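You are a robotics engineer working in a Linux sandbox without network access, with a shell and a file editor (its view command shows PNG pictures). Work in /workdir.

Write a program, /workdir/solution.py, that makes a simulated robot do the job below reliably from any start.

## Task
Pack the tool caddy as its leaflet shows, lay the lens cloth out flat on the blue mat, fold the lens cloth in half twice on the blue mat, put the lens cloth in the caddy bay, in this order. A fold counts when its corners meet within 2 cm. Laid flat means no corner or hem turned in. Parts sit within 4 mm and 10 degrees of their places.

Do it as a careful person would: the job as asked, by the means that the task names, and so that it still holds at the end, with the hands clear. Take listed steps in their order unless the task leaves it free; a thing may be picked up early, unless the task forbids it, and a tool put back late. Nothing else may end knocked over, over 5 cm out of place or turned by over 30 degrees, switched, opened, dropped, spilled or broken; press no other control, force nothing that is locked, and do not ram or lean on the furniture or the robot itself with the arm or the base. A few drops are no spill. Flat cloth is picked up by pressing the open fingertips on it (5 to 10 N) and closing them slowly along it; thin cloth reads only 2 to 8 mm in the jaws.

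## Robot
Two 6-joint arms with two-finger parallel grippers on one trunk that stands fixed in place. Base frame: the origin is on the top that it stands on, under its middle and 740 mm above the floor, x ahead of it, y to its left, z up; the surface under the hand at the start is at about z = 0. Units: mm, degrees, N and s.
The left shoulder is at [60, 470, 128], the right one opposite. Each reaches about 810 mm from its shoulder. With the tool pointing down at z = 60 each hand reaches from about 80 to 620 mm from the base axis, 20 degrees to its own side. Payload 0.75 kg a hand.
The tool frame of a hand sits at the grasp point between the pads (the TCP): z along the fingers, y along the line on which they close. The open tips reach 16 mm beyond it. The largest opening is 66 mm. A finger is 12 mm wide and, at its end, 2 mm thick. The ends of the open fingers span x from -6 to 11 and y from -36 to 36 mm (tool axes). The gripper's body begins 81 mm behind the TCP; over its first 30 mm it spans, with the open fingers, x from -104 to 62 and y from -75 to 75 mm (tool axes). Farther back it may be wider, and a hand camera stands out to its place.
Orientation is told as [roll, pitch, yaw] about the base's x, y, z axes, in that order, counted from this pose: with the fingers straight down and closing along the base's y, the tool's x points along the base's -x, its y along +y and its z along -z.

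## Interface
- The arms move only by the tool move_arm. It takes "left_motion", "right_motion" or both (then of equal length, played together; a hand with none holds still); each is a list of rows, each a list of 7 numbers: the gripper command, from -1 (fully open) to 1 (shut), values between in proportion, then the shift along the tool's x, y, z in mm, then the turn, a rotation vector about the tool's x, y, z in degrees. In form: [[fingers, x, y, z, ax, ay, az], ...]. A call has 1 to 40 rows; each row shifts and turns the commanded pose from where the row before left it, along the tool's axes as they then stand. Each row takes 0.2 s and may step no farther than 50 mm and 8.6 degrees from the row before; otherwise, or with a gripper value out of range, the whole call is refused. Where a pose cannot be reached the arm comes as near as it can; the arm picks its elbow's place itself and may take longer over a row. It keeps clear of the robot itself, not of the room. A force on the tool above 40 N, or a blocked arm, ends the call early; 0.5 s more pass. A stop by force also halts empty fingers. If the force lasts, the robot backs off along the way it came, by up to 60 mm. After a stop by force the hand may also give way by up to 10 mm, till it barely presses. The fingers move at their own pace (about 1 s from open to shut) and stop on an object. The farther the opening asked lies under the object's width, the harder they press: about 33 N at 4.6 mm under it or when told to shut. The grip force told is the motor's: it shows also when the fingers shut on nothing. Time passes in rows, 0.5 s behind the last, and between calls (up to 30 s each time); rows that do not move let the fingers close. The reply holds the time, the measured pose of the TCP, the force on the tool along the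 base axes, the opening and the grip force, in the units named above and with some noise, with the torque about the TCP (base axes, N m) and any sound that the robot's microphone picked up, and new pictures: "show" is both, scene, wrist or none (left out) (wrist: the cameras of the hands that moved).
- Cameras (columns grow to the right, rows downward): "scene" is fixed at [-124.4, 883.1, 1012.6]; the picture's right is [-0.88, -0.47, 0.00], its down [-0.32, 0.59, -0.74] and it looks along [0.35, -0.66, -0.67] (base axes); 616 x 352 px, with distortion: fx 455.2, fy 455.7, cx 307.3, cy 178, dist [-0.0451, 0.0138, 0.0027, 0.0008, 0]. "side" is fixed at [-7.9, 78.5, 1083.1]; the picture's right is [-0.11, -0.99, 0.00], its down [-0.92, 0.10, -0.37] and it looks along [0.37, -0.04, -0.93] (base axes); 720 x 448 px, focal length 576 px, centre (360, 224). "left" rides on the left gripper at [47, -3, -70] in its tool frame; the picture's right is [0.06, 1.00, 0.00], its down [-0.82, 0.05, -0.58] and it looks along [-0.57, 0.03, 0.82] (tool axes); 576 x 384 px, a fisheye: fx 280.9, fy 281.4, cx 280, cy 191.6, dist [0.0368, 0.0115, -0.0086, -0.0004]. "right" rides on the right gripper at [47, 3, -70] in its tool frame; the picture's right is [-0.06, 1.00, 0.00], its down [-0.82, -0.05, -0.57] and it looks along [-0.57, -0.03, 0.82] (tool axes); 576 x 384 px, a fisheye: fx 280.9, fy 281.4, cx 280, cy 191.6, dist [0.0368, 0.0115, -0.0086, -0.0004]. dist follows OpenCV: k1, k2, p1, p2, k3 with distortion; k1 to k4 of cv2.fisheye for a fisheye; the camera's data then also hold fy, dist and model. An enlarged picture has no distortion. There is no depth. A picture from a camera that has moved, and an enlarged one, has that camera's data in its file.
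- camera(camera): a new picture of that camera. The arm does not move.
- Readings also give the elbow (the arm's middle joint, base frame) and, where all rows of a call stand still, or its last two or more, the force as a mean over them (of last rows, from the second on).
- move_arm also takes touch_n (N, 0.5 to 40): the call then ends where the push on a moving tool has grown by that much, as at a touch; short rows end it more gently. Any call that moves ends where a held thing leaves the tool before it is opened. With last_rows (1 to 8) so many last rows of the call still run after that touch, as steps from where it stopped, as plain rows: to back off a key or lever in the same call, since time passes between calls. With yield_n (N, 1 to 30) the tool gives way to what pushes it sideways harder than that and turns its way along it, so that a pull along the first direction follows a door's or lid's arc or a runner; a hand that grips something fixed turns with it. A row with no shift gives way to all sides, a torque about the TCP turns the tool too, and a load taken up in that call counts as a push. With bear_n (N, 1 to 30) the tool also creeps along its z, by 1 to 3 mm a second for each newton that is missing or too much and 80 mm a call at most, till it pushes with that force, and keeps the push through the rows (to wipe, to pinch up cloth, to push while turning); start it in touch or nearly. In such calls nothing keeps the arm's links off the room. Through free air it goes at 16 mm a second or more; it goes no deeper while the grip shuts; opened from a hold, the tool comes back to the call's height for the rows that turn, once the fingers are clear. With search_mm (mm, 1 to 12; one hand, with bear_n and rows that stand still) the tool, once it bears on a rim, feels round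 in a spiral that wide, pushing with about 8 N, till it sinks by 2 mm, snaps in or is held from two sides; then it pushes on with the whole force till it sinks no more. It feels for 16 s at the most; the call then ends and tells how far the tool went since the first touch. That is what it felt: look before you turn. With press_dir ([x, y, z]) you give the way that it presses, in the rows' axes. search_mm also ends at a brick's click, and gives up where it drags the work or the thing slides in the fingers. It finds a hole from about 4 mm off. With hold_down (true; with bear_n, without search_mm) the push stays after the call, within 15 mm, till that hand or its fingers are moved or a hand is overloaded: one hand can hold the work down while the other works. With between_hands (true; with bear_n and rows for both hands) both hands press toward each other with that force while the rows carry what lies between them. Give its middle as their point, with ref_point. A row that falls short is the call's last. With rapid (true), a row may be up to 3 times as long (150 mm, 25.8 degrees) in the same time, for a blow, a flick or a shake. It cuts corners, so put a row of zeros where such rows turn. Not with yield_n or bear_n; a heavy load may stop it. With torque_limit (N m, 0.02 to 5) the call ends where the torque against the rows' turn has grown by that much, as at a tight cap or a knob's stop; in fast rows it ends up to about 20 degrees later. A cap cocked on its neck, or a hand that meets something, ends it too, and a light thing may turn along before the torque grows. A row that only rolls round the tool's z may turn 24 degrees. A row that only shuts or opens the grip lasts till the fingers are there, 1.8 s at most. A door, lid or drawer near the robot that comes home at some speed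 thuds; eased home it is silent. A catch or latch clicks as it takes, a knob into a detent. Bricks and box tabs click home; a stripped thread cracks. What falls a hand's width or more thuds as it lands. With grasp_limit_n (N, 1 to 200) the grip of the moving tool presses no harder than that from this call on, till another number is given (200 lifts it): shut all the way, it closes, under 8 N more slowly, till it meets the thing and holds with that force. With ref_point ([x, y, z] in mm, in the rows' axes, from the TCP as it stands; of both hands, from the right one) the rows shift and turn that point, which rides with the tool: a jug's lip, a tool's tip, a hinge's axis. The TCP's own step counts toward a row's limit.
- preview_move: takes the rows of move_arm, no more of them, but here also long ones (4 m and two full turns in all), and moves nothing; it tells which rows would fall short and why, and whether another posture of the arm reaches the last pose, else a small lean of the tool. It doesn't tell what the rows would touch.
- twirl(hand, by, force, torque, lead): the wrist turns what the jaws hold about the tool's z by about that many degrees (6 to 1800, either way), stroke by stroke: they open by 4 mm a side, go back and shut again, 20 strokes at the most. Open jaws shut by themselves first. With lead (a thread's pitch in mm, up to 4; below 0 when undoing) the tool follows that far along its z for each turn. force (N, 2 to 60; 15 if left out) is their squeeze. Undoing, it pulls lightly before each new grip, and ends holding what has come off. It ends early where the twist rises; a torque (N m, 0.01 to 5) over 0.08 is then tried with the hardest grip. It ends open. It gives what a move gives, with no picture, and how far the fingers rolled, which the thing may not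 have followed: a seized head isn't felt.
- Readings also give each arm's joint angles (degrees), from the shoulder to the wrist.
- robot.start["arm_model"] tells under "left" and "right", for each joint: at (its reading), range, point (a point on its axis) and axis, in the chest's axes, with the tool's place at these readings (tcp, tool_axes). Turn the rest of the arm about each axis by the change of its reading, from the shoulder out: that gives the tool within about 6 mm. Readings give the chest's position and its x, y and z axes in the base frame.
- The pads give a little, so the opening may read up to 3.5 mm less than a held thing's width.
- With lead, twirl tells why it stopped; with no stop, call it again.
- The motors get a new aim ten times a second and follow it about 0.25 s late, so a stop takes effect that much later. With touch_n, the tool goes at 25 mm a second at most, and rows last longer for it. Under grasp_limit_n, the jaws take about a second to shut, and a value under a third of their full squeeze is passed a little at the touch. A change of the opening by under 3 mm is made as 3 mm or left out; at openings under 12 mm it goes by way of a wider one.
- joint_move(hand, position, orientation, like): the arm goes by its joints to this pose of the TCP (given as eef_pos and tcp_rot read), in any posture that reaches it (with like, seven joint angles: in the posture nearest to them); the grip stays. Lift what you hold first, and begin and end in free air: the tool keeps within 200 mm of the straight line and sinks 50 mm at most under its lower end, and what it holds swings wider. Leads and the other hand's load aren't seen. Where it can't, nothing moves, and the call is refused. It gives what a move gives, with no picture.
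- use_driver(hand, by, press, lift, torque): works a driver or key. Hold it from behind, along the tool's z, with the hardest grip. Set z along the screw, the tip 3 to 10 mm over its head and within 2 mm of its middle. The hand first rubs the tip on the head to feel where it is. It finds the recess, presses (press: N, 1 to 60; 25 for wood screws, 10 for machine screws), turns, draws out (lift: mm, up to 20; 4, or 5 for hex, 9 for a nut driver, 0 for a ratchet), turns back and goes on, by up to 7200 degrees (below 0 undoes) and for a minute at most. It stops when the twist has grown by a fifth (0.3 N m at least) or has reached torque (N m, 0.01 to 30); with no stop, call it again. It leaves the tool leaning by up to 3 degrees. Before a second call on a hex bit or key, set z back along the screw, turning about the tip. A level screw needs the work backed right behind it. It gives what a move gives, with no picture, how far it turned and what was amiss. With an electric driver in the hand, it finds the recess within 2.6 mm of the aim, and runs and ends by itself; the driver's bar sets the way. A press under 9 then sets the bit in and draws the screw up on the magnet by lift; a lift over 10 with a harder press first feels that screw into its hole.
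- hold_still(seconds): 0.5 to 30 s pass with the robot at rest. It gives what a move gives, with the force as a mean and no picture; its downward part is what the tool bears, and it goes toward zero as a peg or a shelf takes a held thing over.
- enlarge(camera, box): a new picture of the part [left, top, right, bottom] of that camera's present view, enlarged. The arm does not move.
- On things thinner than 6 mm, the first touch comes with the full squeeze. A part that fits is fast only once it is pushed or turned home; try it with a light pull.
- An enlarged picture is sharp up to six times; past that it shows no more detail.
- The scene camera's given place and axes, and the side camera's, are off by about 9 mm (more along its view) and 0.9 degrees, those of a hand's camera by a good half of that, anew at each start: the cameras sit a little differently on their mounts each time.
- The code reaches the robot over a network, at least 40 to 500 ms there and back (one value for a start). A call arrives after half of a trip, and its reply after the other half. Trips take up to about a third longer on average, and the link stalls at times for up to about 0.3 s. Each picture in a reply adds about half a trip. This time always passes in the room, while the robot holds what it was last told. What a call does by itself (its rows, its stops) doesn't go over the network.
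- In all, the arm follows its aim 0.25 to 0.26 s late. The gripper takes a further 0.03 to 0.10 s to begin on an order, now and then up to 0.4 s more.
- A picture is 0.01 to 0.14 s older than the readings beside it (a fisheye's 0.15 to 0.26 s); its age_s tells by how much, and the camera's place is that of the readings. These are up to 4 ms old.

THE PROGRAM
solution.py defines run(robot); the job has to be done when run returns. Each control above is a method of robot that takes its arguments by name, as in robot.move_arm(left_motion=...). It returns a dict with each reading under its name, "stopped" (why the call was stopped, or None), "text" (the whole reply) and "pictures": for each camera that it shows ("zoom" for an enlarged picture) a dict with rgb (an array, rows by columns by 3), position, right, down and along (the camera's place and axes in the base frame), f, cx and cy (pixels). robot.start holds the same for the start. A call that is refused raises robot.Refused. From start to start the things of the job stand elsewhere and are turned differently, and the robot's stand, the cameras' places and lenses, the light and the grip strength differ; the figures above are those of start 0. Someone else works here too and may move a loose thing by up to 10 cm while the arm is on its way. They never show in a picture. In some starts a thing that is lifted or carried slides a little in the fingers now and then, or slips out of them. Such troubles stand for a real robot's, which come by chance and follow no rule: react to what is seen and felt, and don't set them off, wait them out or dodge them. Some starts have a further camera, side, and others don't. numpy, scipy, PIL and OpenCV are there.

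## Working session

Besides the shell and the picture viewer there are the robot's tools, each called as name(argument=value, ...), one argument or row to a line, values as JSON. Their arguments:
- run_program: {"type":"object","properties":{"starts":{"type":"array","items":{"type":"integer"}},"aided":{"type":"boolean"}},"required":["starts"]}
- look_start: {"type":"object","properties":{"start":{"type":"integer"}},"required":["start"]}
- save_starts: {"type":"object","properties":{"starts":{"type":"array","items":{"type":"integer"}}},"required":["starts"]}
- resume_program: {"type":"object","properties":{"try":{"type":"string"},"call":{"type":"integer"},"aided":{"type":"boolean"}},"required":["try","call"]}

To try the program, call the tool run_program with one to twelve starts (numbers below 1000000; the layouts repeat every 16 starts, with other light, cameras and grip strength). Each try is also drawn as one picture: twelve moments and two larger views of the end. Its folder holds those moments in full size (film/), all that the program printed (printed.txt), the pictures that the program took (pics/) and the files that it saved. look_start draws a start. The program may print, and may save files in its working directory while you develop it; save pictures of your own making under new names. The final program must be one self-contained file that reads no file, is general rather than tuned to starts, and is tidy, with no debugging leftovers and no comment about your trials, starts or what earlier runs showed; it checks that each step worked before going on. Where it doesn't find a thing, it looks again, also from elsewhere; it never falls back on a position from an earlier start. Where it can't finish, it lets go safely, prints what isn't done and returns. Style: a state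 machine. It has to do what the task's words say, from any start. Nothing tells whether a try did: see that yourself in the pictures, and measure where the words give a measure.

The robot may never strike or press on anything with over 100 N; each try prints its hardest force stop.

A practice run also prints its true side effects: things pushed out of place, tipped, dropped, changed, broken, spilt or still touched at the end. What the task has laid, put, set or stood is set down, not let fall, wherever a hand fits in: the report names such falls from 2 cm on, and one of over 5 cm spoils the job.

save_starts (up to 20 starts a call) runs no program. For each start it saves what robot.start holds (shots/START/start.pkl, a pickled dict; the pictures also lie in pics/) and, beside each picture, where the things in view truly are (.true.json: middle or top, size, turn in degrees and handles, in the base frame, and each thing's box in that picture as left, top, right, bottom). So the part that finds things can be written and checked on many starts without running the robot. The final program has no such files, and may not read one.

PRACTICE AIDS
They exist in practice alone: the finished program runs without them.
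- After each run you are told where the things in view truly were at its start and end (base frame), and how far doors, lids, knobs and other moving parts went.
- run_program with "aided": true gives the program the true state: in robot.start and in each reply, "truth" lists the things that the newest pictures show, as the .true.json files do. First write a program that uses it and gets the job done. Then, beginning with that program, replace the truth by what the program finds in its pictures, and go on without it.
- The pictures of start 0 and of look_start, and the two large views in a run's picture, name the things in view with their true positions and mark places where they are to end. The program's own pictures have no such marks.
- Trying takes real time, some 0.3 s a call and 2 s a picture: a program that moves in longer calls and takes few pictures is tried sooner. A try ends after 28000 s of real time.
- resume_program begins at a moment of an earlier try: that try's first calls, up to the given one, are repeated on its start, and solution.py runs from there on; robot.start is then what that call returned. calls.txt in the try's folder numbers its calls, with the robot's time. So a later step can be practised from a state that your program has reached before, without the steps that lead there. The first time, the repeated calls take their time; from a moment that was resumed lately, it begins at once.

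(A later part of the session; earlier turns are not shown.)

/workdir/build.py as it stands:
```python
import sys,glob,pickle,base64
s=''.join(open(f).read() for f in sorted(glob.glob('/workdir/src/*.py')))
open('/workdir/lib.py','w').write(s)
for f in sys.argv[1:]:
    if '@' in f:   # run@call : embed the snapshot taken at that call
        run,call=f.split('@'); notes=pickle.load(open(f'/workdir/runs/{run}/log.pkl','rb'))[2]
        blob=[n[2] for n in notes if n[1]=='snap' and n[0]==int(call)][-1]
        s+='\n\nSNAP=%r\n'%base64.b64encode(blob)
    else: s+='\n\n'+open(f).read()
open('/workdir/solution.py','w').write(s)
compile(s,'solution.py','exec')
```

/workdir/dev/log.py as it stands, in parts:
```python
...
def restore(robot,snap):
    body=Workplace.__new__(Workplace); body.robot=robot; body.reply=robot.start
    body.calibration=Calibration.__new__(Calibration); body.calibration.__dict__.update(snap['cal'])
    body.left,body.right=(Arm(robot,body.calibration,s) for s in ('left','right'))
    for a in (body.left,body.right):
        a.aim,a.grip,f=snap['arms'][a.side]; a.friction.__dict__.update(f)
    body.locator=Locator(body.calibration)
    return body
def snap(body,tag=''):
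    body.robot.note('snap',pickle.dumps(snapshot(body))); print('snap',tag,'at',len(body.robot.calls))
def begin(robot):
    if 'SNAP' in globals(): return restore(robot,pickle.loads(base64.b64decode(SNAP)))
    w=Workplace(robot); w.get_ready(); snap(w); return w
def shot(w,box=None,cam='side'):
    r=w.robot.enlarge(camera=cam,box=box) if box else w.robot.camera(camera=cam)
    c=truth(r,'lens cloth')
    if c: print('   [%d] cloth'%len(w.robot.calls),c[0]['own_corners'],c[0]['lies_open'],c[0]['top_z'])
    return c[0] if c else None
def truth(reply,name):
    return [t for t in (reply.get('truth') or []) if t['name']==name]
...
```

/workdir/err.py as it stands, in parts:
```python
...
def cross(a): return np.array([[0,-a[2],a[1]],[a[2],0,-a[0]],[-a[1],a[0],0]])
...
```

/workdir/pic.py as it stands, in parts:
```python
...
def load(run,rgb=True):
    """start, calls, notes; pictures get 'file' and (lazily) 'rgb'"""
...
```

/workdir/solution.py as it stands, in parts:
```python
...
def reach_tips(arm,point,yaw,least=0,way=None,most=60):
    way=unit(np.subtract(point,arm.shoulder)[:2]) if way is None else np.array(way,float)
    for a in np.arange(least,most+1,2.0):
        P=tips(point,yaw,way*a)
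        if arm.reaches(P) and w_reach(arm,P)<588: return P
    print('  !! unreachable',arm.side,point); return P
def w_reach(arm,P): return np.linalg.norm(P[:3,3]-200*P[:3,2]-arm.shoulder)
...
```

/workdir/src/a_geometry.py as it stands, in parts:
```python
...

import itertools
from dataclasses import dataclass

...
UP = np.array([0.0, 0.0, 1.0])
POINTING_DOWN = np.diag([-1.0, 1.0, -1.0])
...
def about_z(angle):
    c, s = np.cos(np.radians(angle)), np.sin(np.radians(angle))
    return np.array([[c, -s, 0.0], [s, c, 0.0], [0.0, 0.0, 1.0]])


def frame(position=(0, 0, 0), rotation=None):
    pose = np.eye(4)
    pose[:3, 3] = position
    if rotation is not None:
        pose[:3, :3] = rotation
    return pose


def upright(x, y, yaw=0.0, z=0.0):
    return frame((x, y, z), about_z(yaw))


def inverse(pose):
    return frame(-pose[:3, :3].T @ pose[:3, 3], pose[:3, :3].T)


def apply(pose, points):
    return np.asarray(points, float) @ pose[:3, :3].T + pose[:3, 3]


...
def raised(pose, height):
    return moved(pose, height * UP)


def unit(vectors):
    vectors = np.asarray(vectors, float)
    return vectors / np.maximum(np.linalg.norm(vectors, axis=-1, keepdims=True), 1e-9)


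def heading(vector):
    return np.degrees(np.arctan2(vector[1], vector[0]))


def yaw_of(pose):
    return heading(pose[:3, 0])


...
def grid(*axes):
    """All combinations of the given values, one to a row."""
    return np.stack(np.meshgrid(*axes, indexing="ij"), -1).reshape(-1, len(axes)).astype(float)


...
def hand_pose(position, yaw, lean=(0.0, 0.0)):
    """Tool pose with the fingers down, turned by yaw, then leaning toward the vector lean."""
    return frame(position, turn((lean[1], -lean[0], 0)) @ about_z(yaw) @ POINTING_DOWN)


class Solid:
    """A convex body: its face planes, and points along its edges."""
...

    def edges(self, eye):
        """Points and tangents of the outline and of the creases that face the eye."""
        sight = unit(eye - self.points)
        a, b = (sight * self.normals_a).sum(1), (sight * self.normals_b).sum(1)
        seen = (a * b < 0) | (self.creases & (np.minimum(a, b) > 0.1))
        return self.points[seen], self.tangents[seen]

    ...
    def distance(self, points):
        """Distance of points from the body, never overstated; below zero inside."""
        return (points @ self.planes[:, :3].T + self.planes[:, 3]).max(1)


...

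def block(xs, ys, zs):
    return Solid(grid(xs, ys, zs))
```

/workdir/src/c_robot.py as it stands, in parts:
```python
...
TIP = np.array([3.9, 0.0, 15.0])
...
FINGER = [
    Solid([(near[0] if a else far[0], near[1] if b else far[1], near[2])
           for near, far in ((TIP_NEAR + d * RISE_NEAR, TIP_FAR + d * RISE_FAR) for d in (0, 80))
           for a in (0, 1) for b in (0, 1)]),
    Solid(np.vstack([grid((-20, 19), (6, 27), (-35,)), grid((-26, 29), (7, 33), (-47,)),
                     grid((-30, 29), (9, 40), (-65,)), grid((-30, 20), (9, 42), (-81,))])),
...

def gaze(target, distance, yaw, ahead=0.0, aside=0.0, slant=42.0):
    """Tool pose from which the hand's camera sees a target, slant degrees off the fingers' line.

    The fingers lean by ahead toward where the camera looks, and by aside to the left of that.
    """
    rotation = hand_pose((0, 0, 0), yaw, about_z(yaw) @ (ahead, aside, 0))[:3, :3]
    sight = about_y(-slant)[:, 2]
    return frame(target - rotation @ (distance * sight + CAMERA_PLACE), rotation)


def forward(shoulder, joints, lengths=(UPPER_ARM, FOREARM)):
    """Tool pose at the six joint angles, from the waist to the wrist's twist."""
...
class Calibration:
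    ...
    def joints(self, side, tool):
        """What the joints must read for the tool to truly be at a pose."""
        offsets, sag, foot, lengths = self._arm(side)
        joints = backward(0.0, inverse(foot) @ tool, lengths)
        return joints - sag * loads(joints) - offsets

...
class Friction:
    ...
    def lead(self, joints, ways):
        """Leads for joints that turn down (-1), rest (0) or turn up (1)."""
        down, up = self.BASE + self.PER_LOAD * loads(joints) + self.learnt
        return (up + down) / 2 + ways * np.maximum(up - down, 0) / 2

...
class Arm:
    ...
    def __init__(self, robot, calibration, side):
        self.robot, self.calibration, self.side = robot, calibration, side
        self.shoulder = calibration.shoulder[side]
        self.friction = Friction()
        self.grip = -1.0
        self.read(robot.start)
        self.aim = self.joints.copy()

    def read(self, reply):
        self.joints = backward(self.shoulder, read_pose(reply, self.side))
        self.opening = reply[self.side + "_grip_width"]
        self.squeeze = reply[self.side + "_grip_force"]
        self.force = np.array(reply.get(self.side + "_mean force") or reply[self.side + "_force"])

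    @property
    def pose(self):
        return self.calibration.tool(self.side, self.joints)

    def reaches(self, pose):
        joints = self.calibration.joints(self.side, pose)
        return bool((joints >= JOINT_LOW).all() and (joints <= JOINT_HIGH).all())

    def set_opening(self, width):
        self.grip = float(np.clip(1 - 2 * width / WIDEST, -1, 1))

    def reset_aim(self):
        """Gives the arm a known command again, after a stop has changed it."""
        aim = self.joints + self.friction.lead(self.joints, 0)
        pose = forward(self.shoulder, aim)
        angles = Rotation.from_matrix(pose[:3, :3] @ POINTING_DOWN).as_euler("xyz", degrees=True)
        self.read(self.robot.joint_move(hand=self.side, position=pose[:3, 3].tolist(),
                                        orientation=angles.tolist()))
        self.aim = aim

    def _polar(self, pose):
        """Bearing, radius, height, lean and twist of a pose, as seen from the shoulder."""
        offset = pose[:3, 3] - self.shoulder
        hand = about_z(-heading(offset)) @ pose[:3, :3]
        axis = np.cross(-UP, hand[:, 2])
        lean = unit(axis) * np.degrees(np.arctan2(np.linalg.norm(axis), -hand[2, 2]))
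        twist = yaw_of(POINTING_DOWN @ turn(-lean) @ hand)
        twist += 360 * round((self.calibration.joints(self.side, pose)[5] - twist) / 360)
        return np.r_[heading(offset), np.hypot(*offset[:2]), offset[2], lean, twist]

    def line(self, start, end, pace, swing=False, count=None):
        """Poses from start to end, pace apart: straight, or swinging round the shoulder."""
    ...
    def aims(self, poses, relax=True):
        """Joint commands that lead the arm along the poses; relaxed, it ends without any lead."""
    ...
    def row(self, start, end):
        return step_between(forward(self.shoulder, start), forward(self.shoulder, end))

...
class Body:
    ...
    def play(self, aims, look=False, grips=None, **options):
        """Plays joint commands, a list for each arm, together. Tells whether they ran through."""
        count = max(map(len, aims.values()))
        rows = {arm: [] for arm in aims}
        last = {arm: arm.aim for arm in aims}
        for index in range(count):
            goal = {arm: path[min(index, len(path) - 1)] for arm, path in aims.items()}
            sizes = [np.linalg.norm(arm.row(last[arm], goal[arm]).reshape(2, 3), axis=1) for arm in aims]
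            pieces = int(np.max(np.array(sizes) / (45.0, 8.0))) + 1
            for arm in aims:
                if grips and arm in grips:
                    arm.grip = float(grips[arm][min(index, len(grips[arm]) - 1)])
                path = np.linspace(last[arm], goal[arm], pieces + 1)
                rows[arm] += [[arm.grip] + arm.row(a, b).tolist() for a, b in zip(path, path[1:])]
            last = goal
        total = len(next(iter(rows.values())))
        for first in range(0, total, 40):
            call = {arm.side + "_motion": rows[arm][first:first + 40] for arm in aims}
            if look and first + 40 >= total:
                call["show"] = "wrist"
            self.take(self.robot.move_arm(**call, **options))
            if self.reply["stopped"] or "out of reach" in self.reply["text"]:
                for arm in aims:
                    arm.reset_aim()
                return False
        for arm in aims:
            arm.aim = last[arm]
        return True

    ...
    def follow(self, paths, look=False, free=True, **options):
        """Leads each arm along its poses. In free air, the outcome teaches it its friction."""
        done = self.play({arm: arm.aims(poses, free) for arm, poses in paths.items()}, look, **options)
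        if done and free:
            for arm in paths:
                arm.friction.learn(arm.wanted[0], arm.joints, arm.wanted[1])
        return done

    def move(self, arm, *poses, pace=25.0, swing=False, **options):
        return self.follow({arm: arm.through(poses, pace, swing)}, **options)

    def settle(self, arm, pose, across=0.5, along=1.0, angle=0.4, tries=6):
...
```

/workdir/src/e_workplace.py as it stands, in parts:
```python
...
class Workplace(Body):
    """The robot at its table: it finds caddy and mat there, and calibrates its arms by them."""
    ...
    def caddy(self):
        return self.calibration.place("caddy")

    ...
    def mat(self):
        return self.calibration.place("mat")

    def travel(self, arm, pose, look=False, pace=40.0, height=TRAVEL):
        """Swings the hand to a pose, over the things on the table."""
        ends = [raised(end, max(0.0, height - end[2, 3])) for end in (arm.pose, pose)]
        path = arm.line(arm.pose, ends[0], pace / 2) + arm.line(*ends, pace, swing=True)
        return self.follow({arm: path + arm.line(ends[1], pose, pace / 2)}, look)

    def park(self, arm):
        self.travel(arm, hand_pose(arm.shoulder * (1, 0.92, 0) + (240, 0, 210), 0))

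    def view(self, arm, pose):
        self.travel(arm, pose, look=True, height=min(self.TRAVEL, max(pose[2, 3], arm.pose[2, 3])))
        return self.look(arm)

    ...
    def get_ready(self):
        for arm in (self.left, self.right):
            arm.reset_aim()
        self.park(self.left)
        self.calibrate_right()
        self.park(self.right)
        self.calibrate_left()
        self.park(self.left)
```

View /workdir/tmp/a.png

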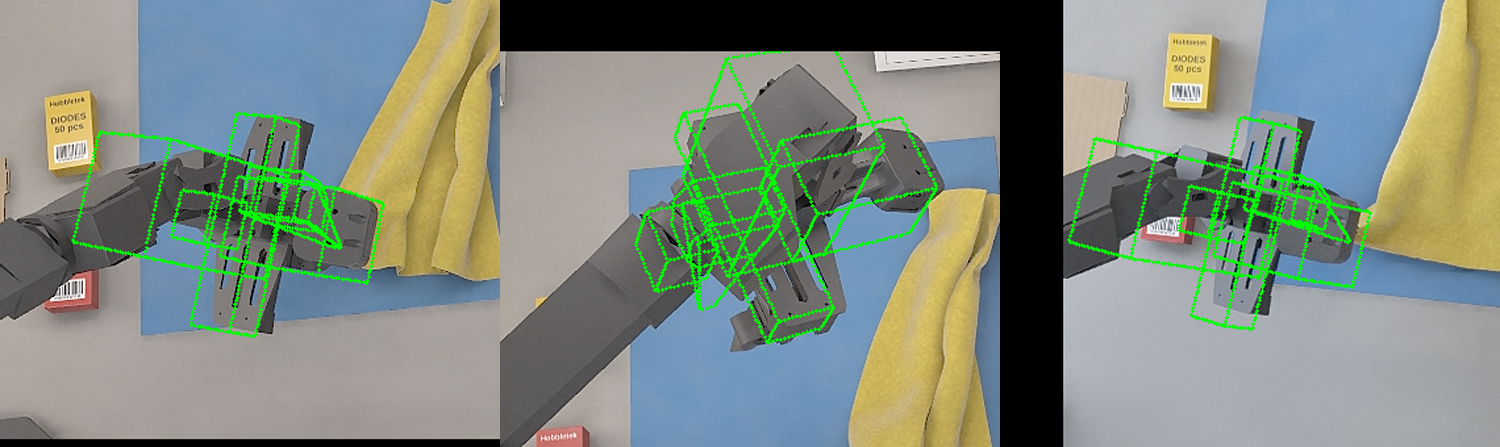

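```bash
cd /workdir; python3 - <<'E'
import re
p='src/a_geometry.py'; s=open(p).read()
s=s.replace("import itertools\n","import copy\nimport itertools\n")
s=s.replace('''    def edges(self, eye):
        """Points and tangents of the outline''','''    def placed(self, pose):
        """The same body, carried from its own axes to a pose."""
        other, rotation = copy.copy(self), pose[:3, :3]
        other.corners, other.points = apply(pose, self.corners), apply(pose, self.points)
        other.tangents, other.normals_a, other.normals_b = (
            vectors @ rotation.T for vectors in (self.tangents, self.normals_a, self.normals_b))
        normals = self.planes[:, :3] @ rotation.T
        other.planes = np.c_[normals, self.planes[:, 3] - normals @ pose[:3, 3]]
        return other

    def edges(self, eye):
        """Points and tangents of the outline''')
s=s.replace('''def block(xs, ys, zs):
    return Solid(grid(xs, ys, zs))''','''def block(xs, ys, zs, spacing=2.5):
    return Solid(grid(xs, ys, zs), spacing)


def clearance(points, solids):
    """Least distance between any of the points and any of the solids."""
    return min((solid.distance(points).min() for solid in solids), default=np.inf)''')
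open(p,'w').write(s)

p='src/c_robot.py'; s=open(p).read()
s=s.replace('''

def gaze(''','''# The rest of the hand: the fingers' rail, the block on its back, the camera and the wrist.
HAND_BOXES = (((-25, 25), (-75, 75), (-108, -81)), ((-104, -20), (-27, 27), (-135, -81)),
              ((30, 62), (-17, 17), (-100, -64)), ((-32, 32), (-36, 36), (-215, -100)))
HAND = [block(*box, spacing=500) for box in HAND_BOXES]
HAND_POINTS = np.vstack([grid(*(np.linspace(a, b, int((b - a) / 15) + 2) for a, b in box)) for box in HAND_BOXES])


def finger_frames(opening):
    return [frame((0, sign * opening / 2, 0), np.diag([1.0, sign, 1.0])) for sign in (-1, 1)]


def hand_points(tool, opening):
    """Points all over a hand at a pose."""
    fingers = [apply(place, solid.points[::2]) for place in finger_frames(opening) for solid in FINGER]
    return apply(tool, np.vstack(fingers + [HAND_POINTS]))


def hand_solids(tool, opening):
    fingers = [solid.placed(tool @ place) for place in finger_frames(opening) for solid in FINGER]
    return fingers + [solid.placed(tool) for solid in HAND]


def gaze(''',1)
s=s.replace('''        self.aim = self.joints.copy()

    def read''','''        self.lose_aim()

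    def read''')
a=s.index('    def reset_aim(self):'); b=s.index('    def _polar')
s=s[:a]+'''    def lose_aim(self):
        """After a stop, the arm's command is only known to be near where the arm is."""
        self.aim, self.lost = self.joints.copy(), True

    def reset_aim(self):
        """Gives the arm a known command again."""
        aim = self.joints + self.friction.lead(self.joints, 0)
        pose = forward(self.shoulder, aim)
        angles = Rotation.from_matrix(pose[:3, :3] @ POINTING_DOWN).as_euler("xyz", degrees=True)
        try:
            reply = self.robot.joint_move(hand=self.side, position=pose[:3, 3].tolist(), orientation=angles.tolist())
        except self.robot.Refused:
            return
        self.read(reply)
        self.aim, self.lost = aim, bool(reply["stopped"])

'''+s[b:]
s=s.replace("arm.row(a, b).tolist()","arm.row(a, b).round(5).tolist()")
s=s.replace('''                for arm in aims:
                    arm.reset_aim()
                return False''','''                for arm in aims:
                    arm.lose_aim()
                return False''')
s=s.replace('''        done = self.play({arm: arm.aims(poses, free) for arm, poses in paths.items()}, look, **options)
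        if done and free:
            for arm in paths:
                arm.friction.learn''','''        for arm in paths:
            if free and arm.lost:
                arm.reset_aim()
        done = self.play({arm: arm.aims(poses, free) for arm, poses in paths.items()}, look, **options)
        for arm in paths:
            if done and free and not arm.lost:
                arm.friction.learn''')
s=s.replace('''    def reaches(self, pose):''','''    @property
    def tip(self):
        return apply(self.pose, TIP)

    @property
    def solids(self):
        return hand_solids(self.pose, self.opening)

    def reaches(self, pose):''')
open(p,'w').write(s)
p='src/e_workplace.py'; s=open(p).read()
s=s.replace('''        for arm in (self.left, self.right):
            arm.reset_aim()
        self.park''','''        self.park''')
open(p,'w').write(s)
p='dev/log.py'; s=open(p).read()
s=s.replace("a.friction.__dict__.update(f)","a.friction.__dict__.update(f); a.lost=False")
open(p,'w').write(s)
E
cat > dev/cloth.py <<'E'
def tips(point,yaw,lean=(0,0)):
    P=hand_pose(point,yaw,lean)@frame(-TIP)
    return raised(P,5*abs(P[2,0]))
def reach_tips(arm,point,yaw,least=0,way=None,most=66,avoid=(),width=0):
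    way=unit(np.subtract(point,arm.shoulder)[:2]) if way is None else np.array(way,float)[:2]
    for a in np.arange(least,most+1,2.0):
        P=tips(point,yaw,way*a)
        if arm.reaches(P) and w_reach(arm,P)<588 and min(clearance(hand_points(raised(P,h),width),avoid) for h in (0,30,60))>10: return P
    print('  !! unreachable',arm.side,point); return P
def w_reach(arm,P): return np.linalg.norm(P[:3,3]-200*P[:3,2]-arm.shoulder)
def together(w,goals,pace=15,**k):
    paths={a:[] for a in goals}; last={a:a.pose for a in goals}
    for i in range(len(next(iter(goals.values())))):
        n=max(len(a.line(last[a],g[i],pace)) for a,g in goals.items())
        for a,g in goals.items():
            paths[a]+=a.line(last[a],g[i],pace,count=n); last[a]=g[i]
    if len(goals)==2:
        gap=min(clearance(hand_points(p,w.left.opening),hand_solids(q,w.right.opening)) for p,q in zip(paths[w.left],paths[w.right]))
        if gap<12: print('  !! hand gap',round(gap))
    return w.follow(paths,**k)
def press(w,goals,depth=None):
    if depth is None:
        depth={a:4/a.stiffness for a in goals}
        if not together(w,{a:[raised(P,5)] for a,P in goals.items()},pace=10): return None
    for k in range(5):
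        if not w.follow({a:[raised(P,-depth[a])] for a,P in goals.items()},free=False): return None
        todo=[a for a in goals if not 8<a.force[2]<22]
        if not todo: break
        for a in todo: depth[a]+=np.clip((12-a.force[2])/a.stiffness,-4,4)
    print('  press',k+1,*[(a.side,float(round(depth[a],1)),a.force.tolist(),(a.tip-apply(goals[a],TIP)).round(1).tolist()) for a in goals])
    return depth
def grip(w,arms,width,rows=3,**k):
    g=1-2*width/66
    return w.play({a:[a.aim]*(rows+2*(width==0)) for a in arms},grips={a:np.linspace(a.grip,g,rows+1)[1:] for a in arms},**k)
def pinch(w,goals,rows=2):
    depth=press(w,goals)
    if depth is None: return False
    if not grip(w,list(goals),0,rows):
        press(w,goals,depth); grip(w,list(goals),0,1)
    together(w,{a:[raised(P,12)] for a,P in goals.items()},pace=8,look=True)
    print('  holds',[(a.side,a.opening) for a in goals]); return all(a.opening>0.7 for a in goals)
MATBOX=[170,140,430,370]
def own(w,c,maty=190):
    return apply(w.mat@inverse(upright(370,maty)),np.array(c['own_corners']))
def flat(p,z): return np.array([p[0],p[1],z],float)
E
cat > dev/cl6.py <<'E'
def trial(robot):
    w=begin(robot); R,L=w.right,w.left; m=w.mat[:3,3]
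    T=truth(robot.start,'lens cloth')[0]; C=np.array(T['own_corners'])
    maty=truth(w.reply,'blue mat') or truth(robot.start,'blue mat'); maty=maty[0]['top'][1] if maty else round(m[1]/50-.8)*50+40
    var=int(C[0][1]); W,SWEEP={-391:(24,0),-535:(24,1),-484:(30,1),-491:(30,0),-413:(20,0),-441:(24,1)}[var]; FLAP=5; print('variant',var,W,SWEEP,maty)
    cam='side' if 'side' in robot.start['pictures'] else 'scene'
    def see():
        c=shot(w,[150,120,510,380] if cam=='side' else None,cam)
        if c is None:
            w.view(L,gaze(m,330,-70,-20)); c=truth(w.reply,'lens cloth')[0]; print('   cloth',c['own_corners'],c['lies_open'],c['top_z'])
        return own(w,c,maty),c['lies_open']
    def overview():
        w.park(R); w.view(L,gaze(m-(20,20,0),300,-70,-25,slant=40)); return see()
    C=apply(w.caddy@inverse(upright(392,maty-280)),C)
    end=(C[2]+C[3])/2; along=unit((C[0]+C[1])/2-end); spot=end+16*along; spot[2]=1; yaw=heading(-along)
    P=tips(spot,yaw); w.travel(R,raised(P,50),look=True); pinch(w,{R:P},3)
    w.move(R,raised(P,30),tips(spot+(-90,0,150),yaw),reach_tips(R,(330,-350,350),yaw,20),pace=30)
    hd=-15 if maty>150 else -5; d=about_z(hd)[:,0]; wide=np.array([245,m[1]-(55 if maty>150 else 35),0])
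    def at(s,z): return reach_tips(R,wide+s*d+z*UP,hd)
    w.move(R,at(-30,340),swing=True,pace=35)
    w.move(R,*[at(s,z) for s,z in [(-30,235),(50,165),(140,80),(200,30),(222,12)]],pace=25); grip(w,[R],50,1)
    w.move(R,R.pose@frame((0,0,-80)),pace=25)
    C,op=overview(); snap(w)
    def corner_pose(arm,corner,nxt,least=0,avoid=()):
        sd=unit((nxt-corner)*(1,1,0)); hd=np.cross(UP,sd)*(1 if arm is R else -1)
        return reach_tips(arm,flat(corner+sd*(W/2+FLAP)+hd*11,2.8),heading(hd),least,hd,40,avoid,W)
    def grab(goals):
        for a,P in goals.items(): a.set_opening(W); w.travel(a,raised(P,35),look=True,height=90)
        return pinch(w,goals)
    def hem(C):
        i=int(np.argmin([C[k][0]+C[(k+1)%4][0] for k in range(4)])); a,b=i,(i+1)%4; na,nb=(i-1)%4,(i+2)%4
        return (a,na,b,nb) if C[a][1]>C[b][1] else (b,nb,a,na)
    def pair(pr,pl,least=10): return reach_tips(R,pr,90,least,unit((0.3,1))),reach_tips(L,pl,-90,least,(0,-1))
    def both(prs,pls,**k):
        ps=[pair(a,b) for a,b in zip(prs,pls)]; return together(w,{R:[p[0] for p in ps],L:[p[1] for p in ps]},**k)
    def let_go(arms,way,sweep):
        grip(w,arms,26,1,look=True); see()
        def shifted(a,s,z): return reach_tips(a,a.tip+way*s+z*UP,yaw_of(a.pose@frame(rotation=POINTING_DOWN)),np.degrees(np.arccos(-a.pose[2,2])),unit(a.pose[:2,2]))
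        if sweep: together(w,{a:[shifted(a,38,1)] for a in arms},pace=10)
        together(w,{a:[raised(a.pose,20),a.pose@frame((0,0,-70))] for a in arms},pace=20)
    for it in range(3):
        l,ln,r,rn=hem(C)
        if not grab({L:corner_pose(L,C[l],C[ln])}): return
        gap=np.linalg.norm(C[l]-C[r])
        w.move(L,tips(flat(L.tip+(0,max(0,135-gap),0),25),-90,(0,-48)),pace=12); C,_=see()
        if not grab({R:corner_pose(R,C[r],C[rn],0,L.solids)}): return
        yr=m[1]-143+11+(10 if maty<150 else 0); yl=yr+214; near=m[0]-143+W+FLAP
        together(w,{L:[tips((260,max(yl,L.tip[1]),45),-90,(0,-25))],R:[raised(R.pose,30)]},pace=20)
        pts=[(300,150),(400,250),(490,245)]
        both([(x,yr,z) for x,z in pts],[(x,yl,z) for x,z in pts],pace=28); shot(w,None,'scene')
        pts=[(495,205),(425,140),(345,65),(near+30,18),(near,9)]
        both([(x,yr,z) for x,z in pts],[(x,yl,z) for x,z in pts],pace=20); let_go([R,L],np.array([-1.,0,0]),0)
        C,op=overview(); snap(w)
        if op>0.93: break
    else: return
    l,ln,r,rn=hem(C)
    if not grab({L:corner_pose(L,C[l],C[ln],12),R:corner_pose(R,C[r],C[rn],12)}): return
    def arc(start,goal,end=8):
        span_=np.linalg.norm((goal-start)[:2])
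        return [flat(start+(goal-start)*s,h*span_+z) for s,h,z in [(.12,.16,10),(.35,.36,8),(.5,.42,8),(.65,.34,8),(.88,.12,10),(1,0,end)]]
    goal={a:C[n]+unit(C[c]-C[n])*(W+FLAP-2)+unit(C[o]-C[n])*11 for a,c,n,o in ((L,l,ln,rn),(R,r,rn,ln))}
    both(arc(R.tip,goal[R]),arc(L.tip,goal[L]),pace=15); let_go([R,L],np.array([1.,0,0]),SWEEP)
    C,op=overview(); snap(w); print('FOLD1',np.linalg.norm(C[l]-C[ln]),np.linalg.norm(C[r]-C[rn]))
    sd=unit((C[rn]-C[ln])*(1,1,0)); back=np.cross(sd,UP); W2=W+6
    P=tips(flat(C[ln]+back*55+sd*(W2/2+FLAP+2),3.5),heading(-back)); L.set_opening(W2)
    w.travel(L,raised(P,35),look=True,height=90); pinch(w,{L:P}); see()
    w.move(L,*[reach_tips(L,p,heading(-back)) for p in arc(L.tip,C[rn]+back*55-sd*(W2+FLAP),12)],pace=15)
    let_go([L],sd,SWEEP)
    C,op=overview(); snap(w); print('FOLD2',[round(np.linalg.norm(a-b)) for a,b in itertools.combinations(C,2)])
    w.park(L)
    free=(C[ln]*0+C[rn]); spot=flat(free+back*(116-26)-sd*(116-26),4); bearing=heading(spot-R.shoulder)
    P=reach_tips(R,spot,bearing); R.set_opening(36); w.travel(R,raised(P,35),look=True); pinch(w,{R:P}); 
    bay=apply(w.caddy,(90,0,0)); tail=bay+(55,-55,0); way=unit((-1,1,0)); length=np.linalg.norm((spot-free)[:2])
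    w.move(R,*[reach_tips(R,flat(spot-way*s,z),bearing,20) for s,z in ((20,60),(80,130),(120,185))],pace=20); shot(w,None,'scene')
    w.move(R,*[reach_tips(R,flat(tail+way*s,z),bearing) for s,z in ((-5,185),(0,length+5),(45,90),(length-25,40),(length,18))],pace=20)
    grip(w,[R],40,1,look=True); w.move(R,raised(R.pose,90),look=True); w.park(R)
    C,op=see(); print('BAY',(C-bay).round(),[round(np.linalg.norm(a-b)) for a,b in itertools.combinations(C,2)])
E
python3 build.py dev/log.py dev/cloth.py dev/cl6.py; python3 - <<'E'
import sys,pickle; sys.path.insert(0,'/workdir')
import solution as S, numpy as np
from solution import *
st=pickle.load(open('/workdir/shots/0/start.pkl','rb'))
class Rb: start=st
w=Workplace(Rb); R,L=w.right,w.left
def lean(P): return round(np.degrees(np.arccos(-P[2,2])))
for maty in (90,190):
  yr=maty-132
  print([lean(reach_tips(R,(x,yr,z),90,10,unit((0.3,1)))) for x,z in [(300,150),(400,250),(490,245),(495,205),(425,140),(345,65),(256,9),(440,9),(480,9)]])
  print([lean(reach_tips(L,(x,yr+214,z),-90,10,(0,-1))) for x,z in [(300,150),(400,250),(490,245),(495,205),(425,140),(345,65),(256,9)]])
  Lp=tips((250,yr+125,25),-90,(0,-48)); print(lean(reach_tips(R,(250,yr,3),90,0,(0,1),40,hand_solids(Lp,0),24)),hand_points(Lp,0)[:,2].min())
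  bay=np.array([482,maty-280,0]);print([lean(reach_tips(R,flat(bay+(55,-55,0)+unit((-1,1,0))*s,z),63)) for s,z in ((-5,185),(0,132),(127,18))])
E
```

```text
[10, 20, 36, 30, 10, 10, 10, 10, 10]
[10, 10, 18, 10, 10, 10, 10]
0 25.624584811605814
[4, 0, 0]
[12, 38, 54, 48, 28, 10, 10, 22, 30]
[10, 10, 10, 10, 10, 10, 10]
0 25.624584811605814
[16, 10, 0]
```

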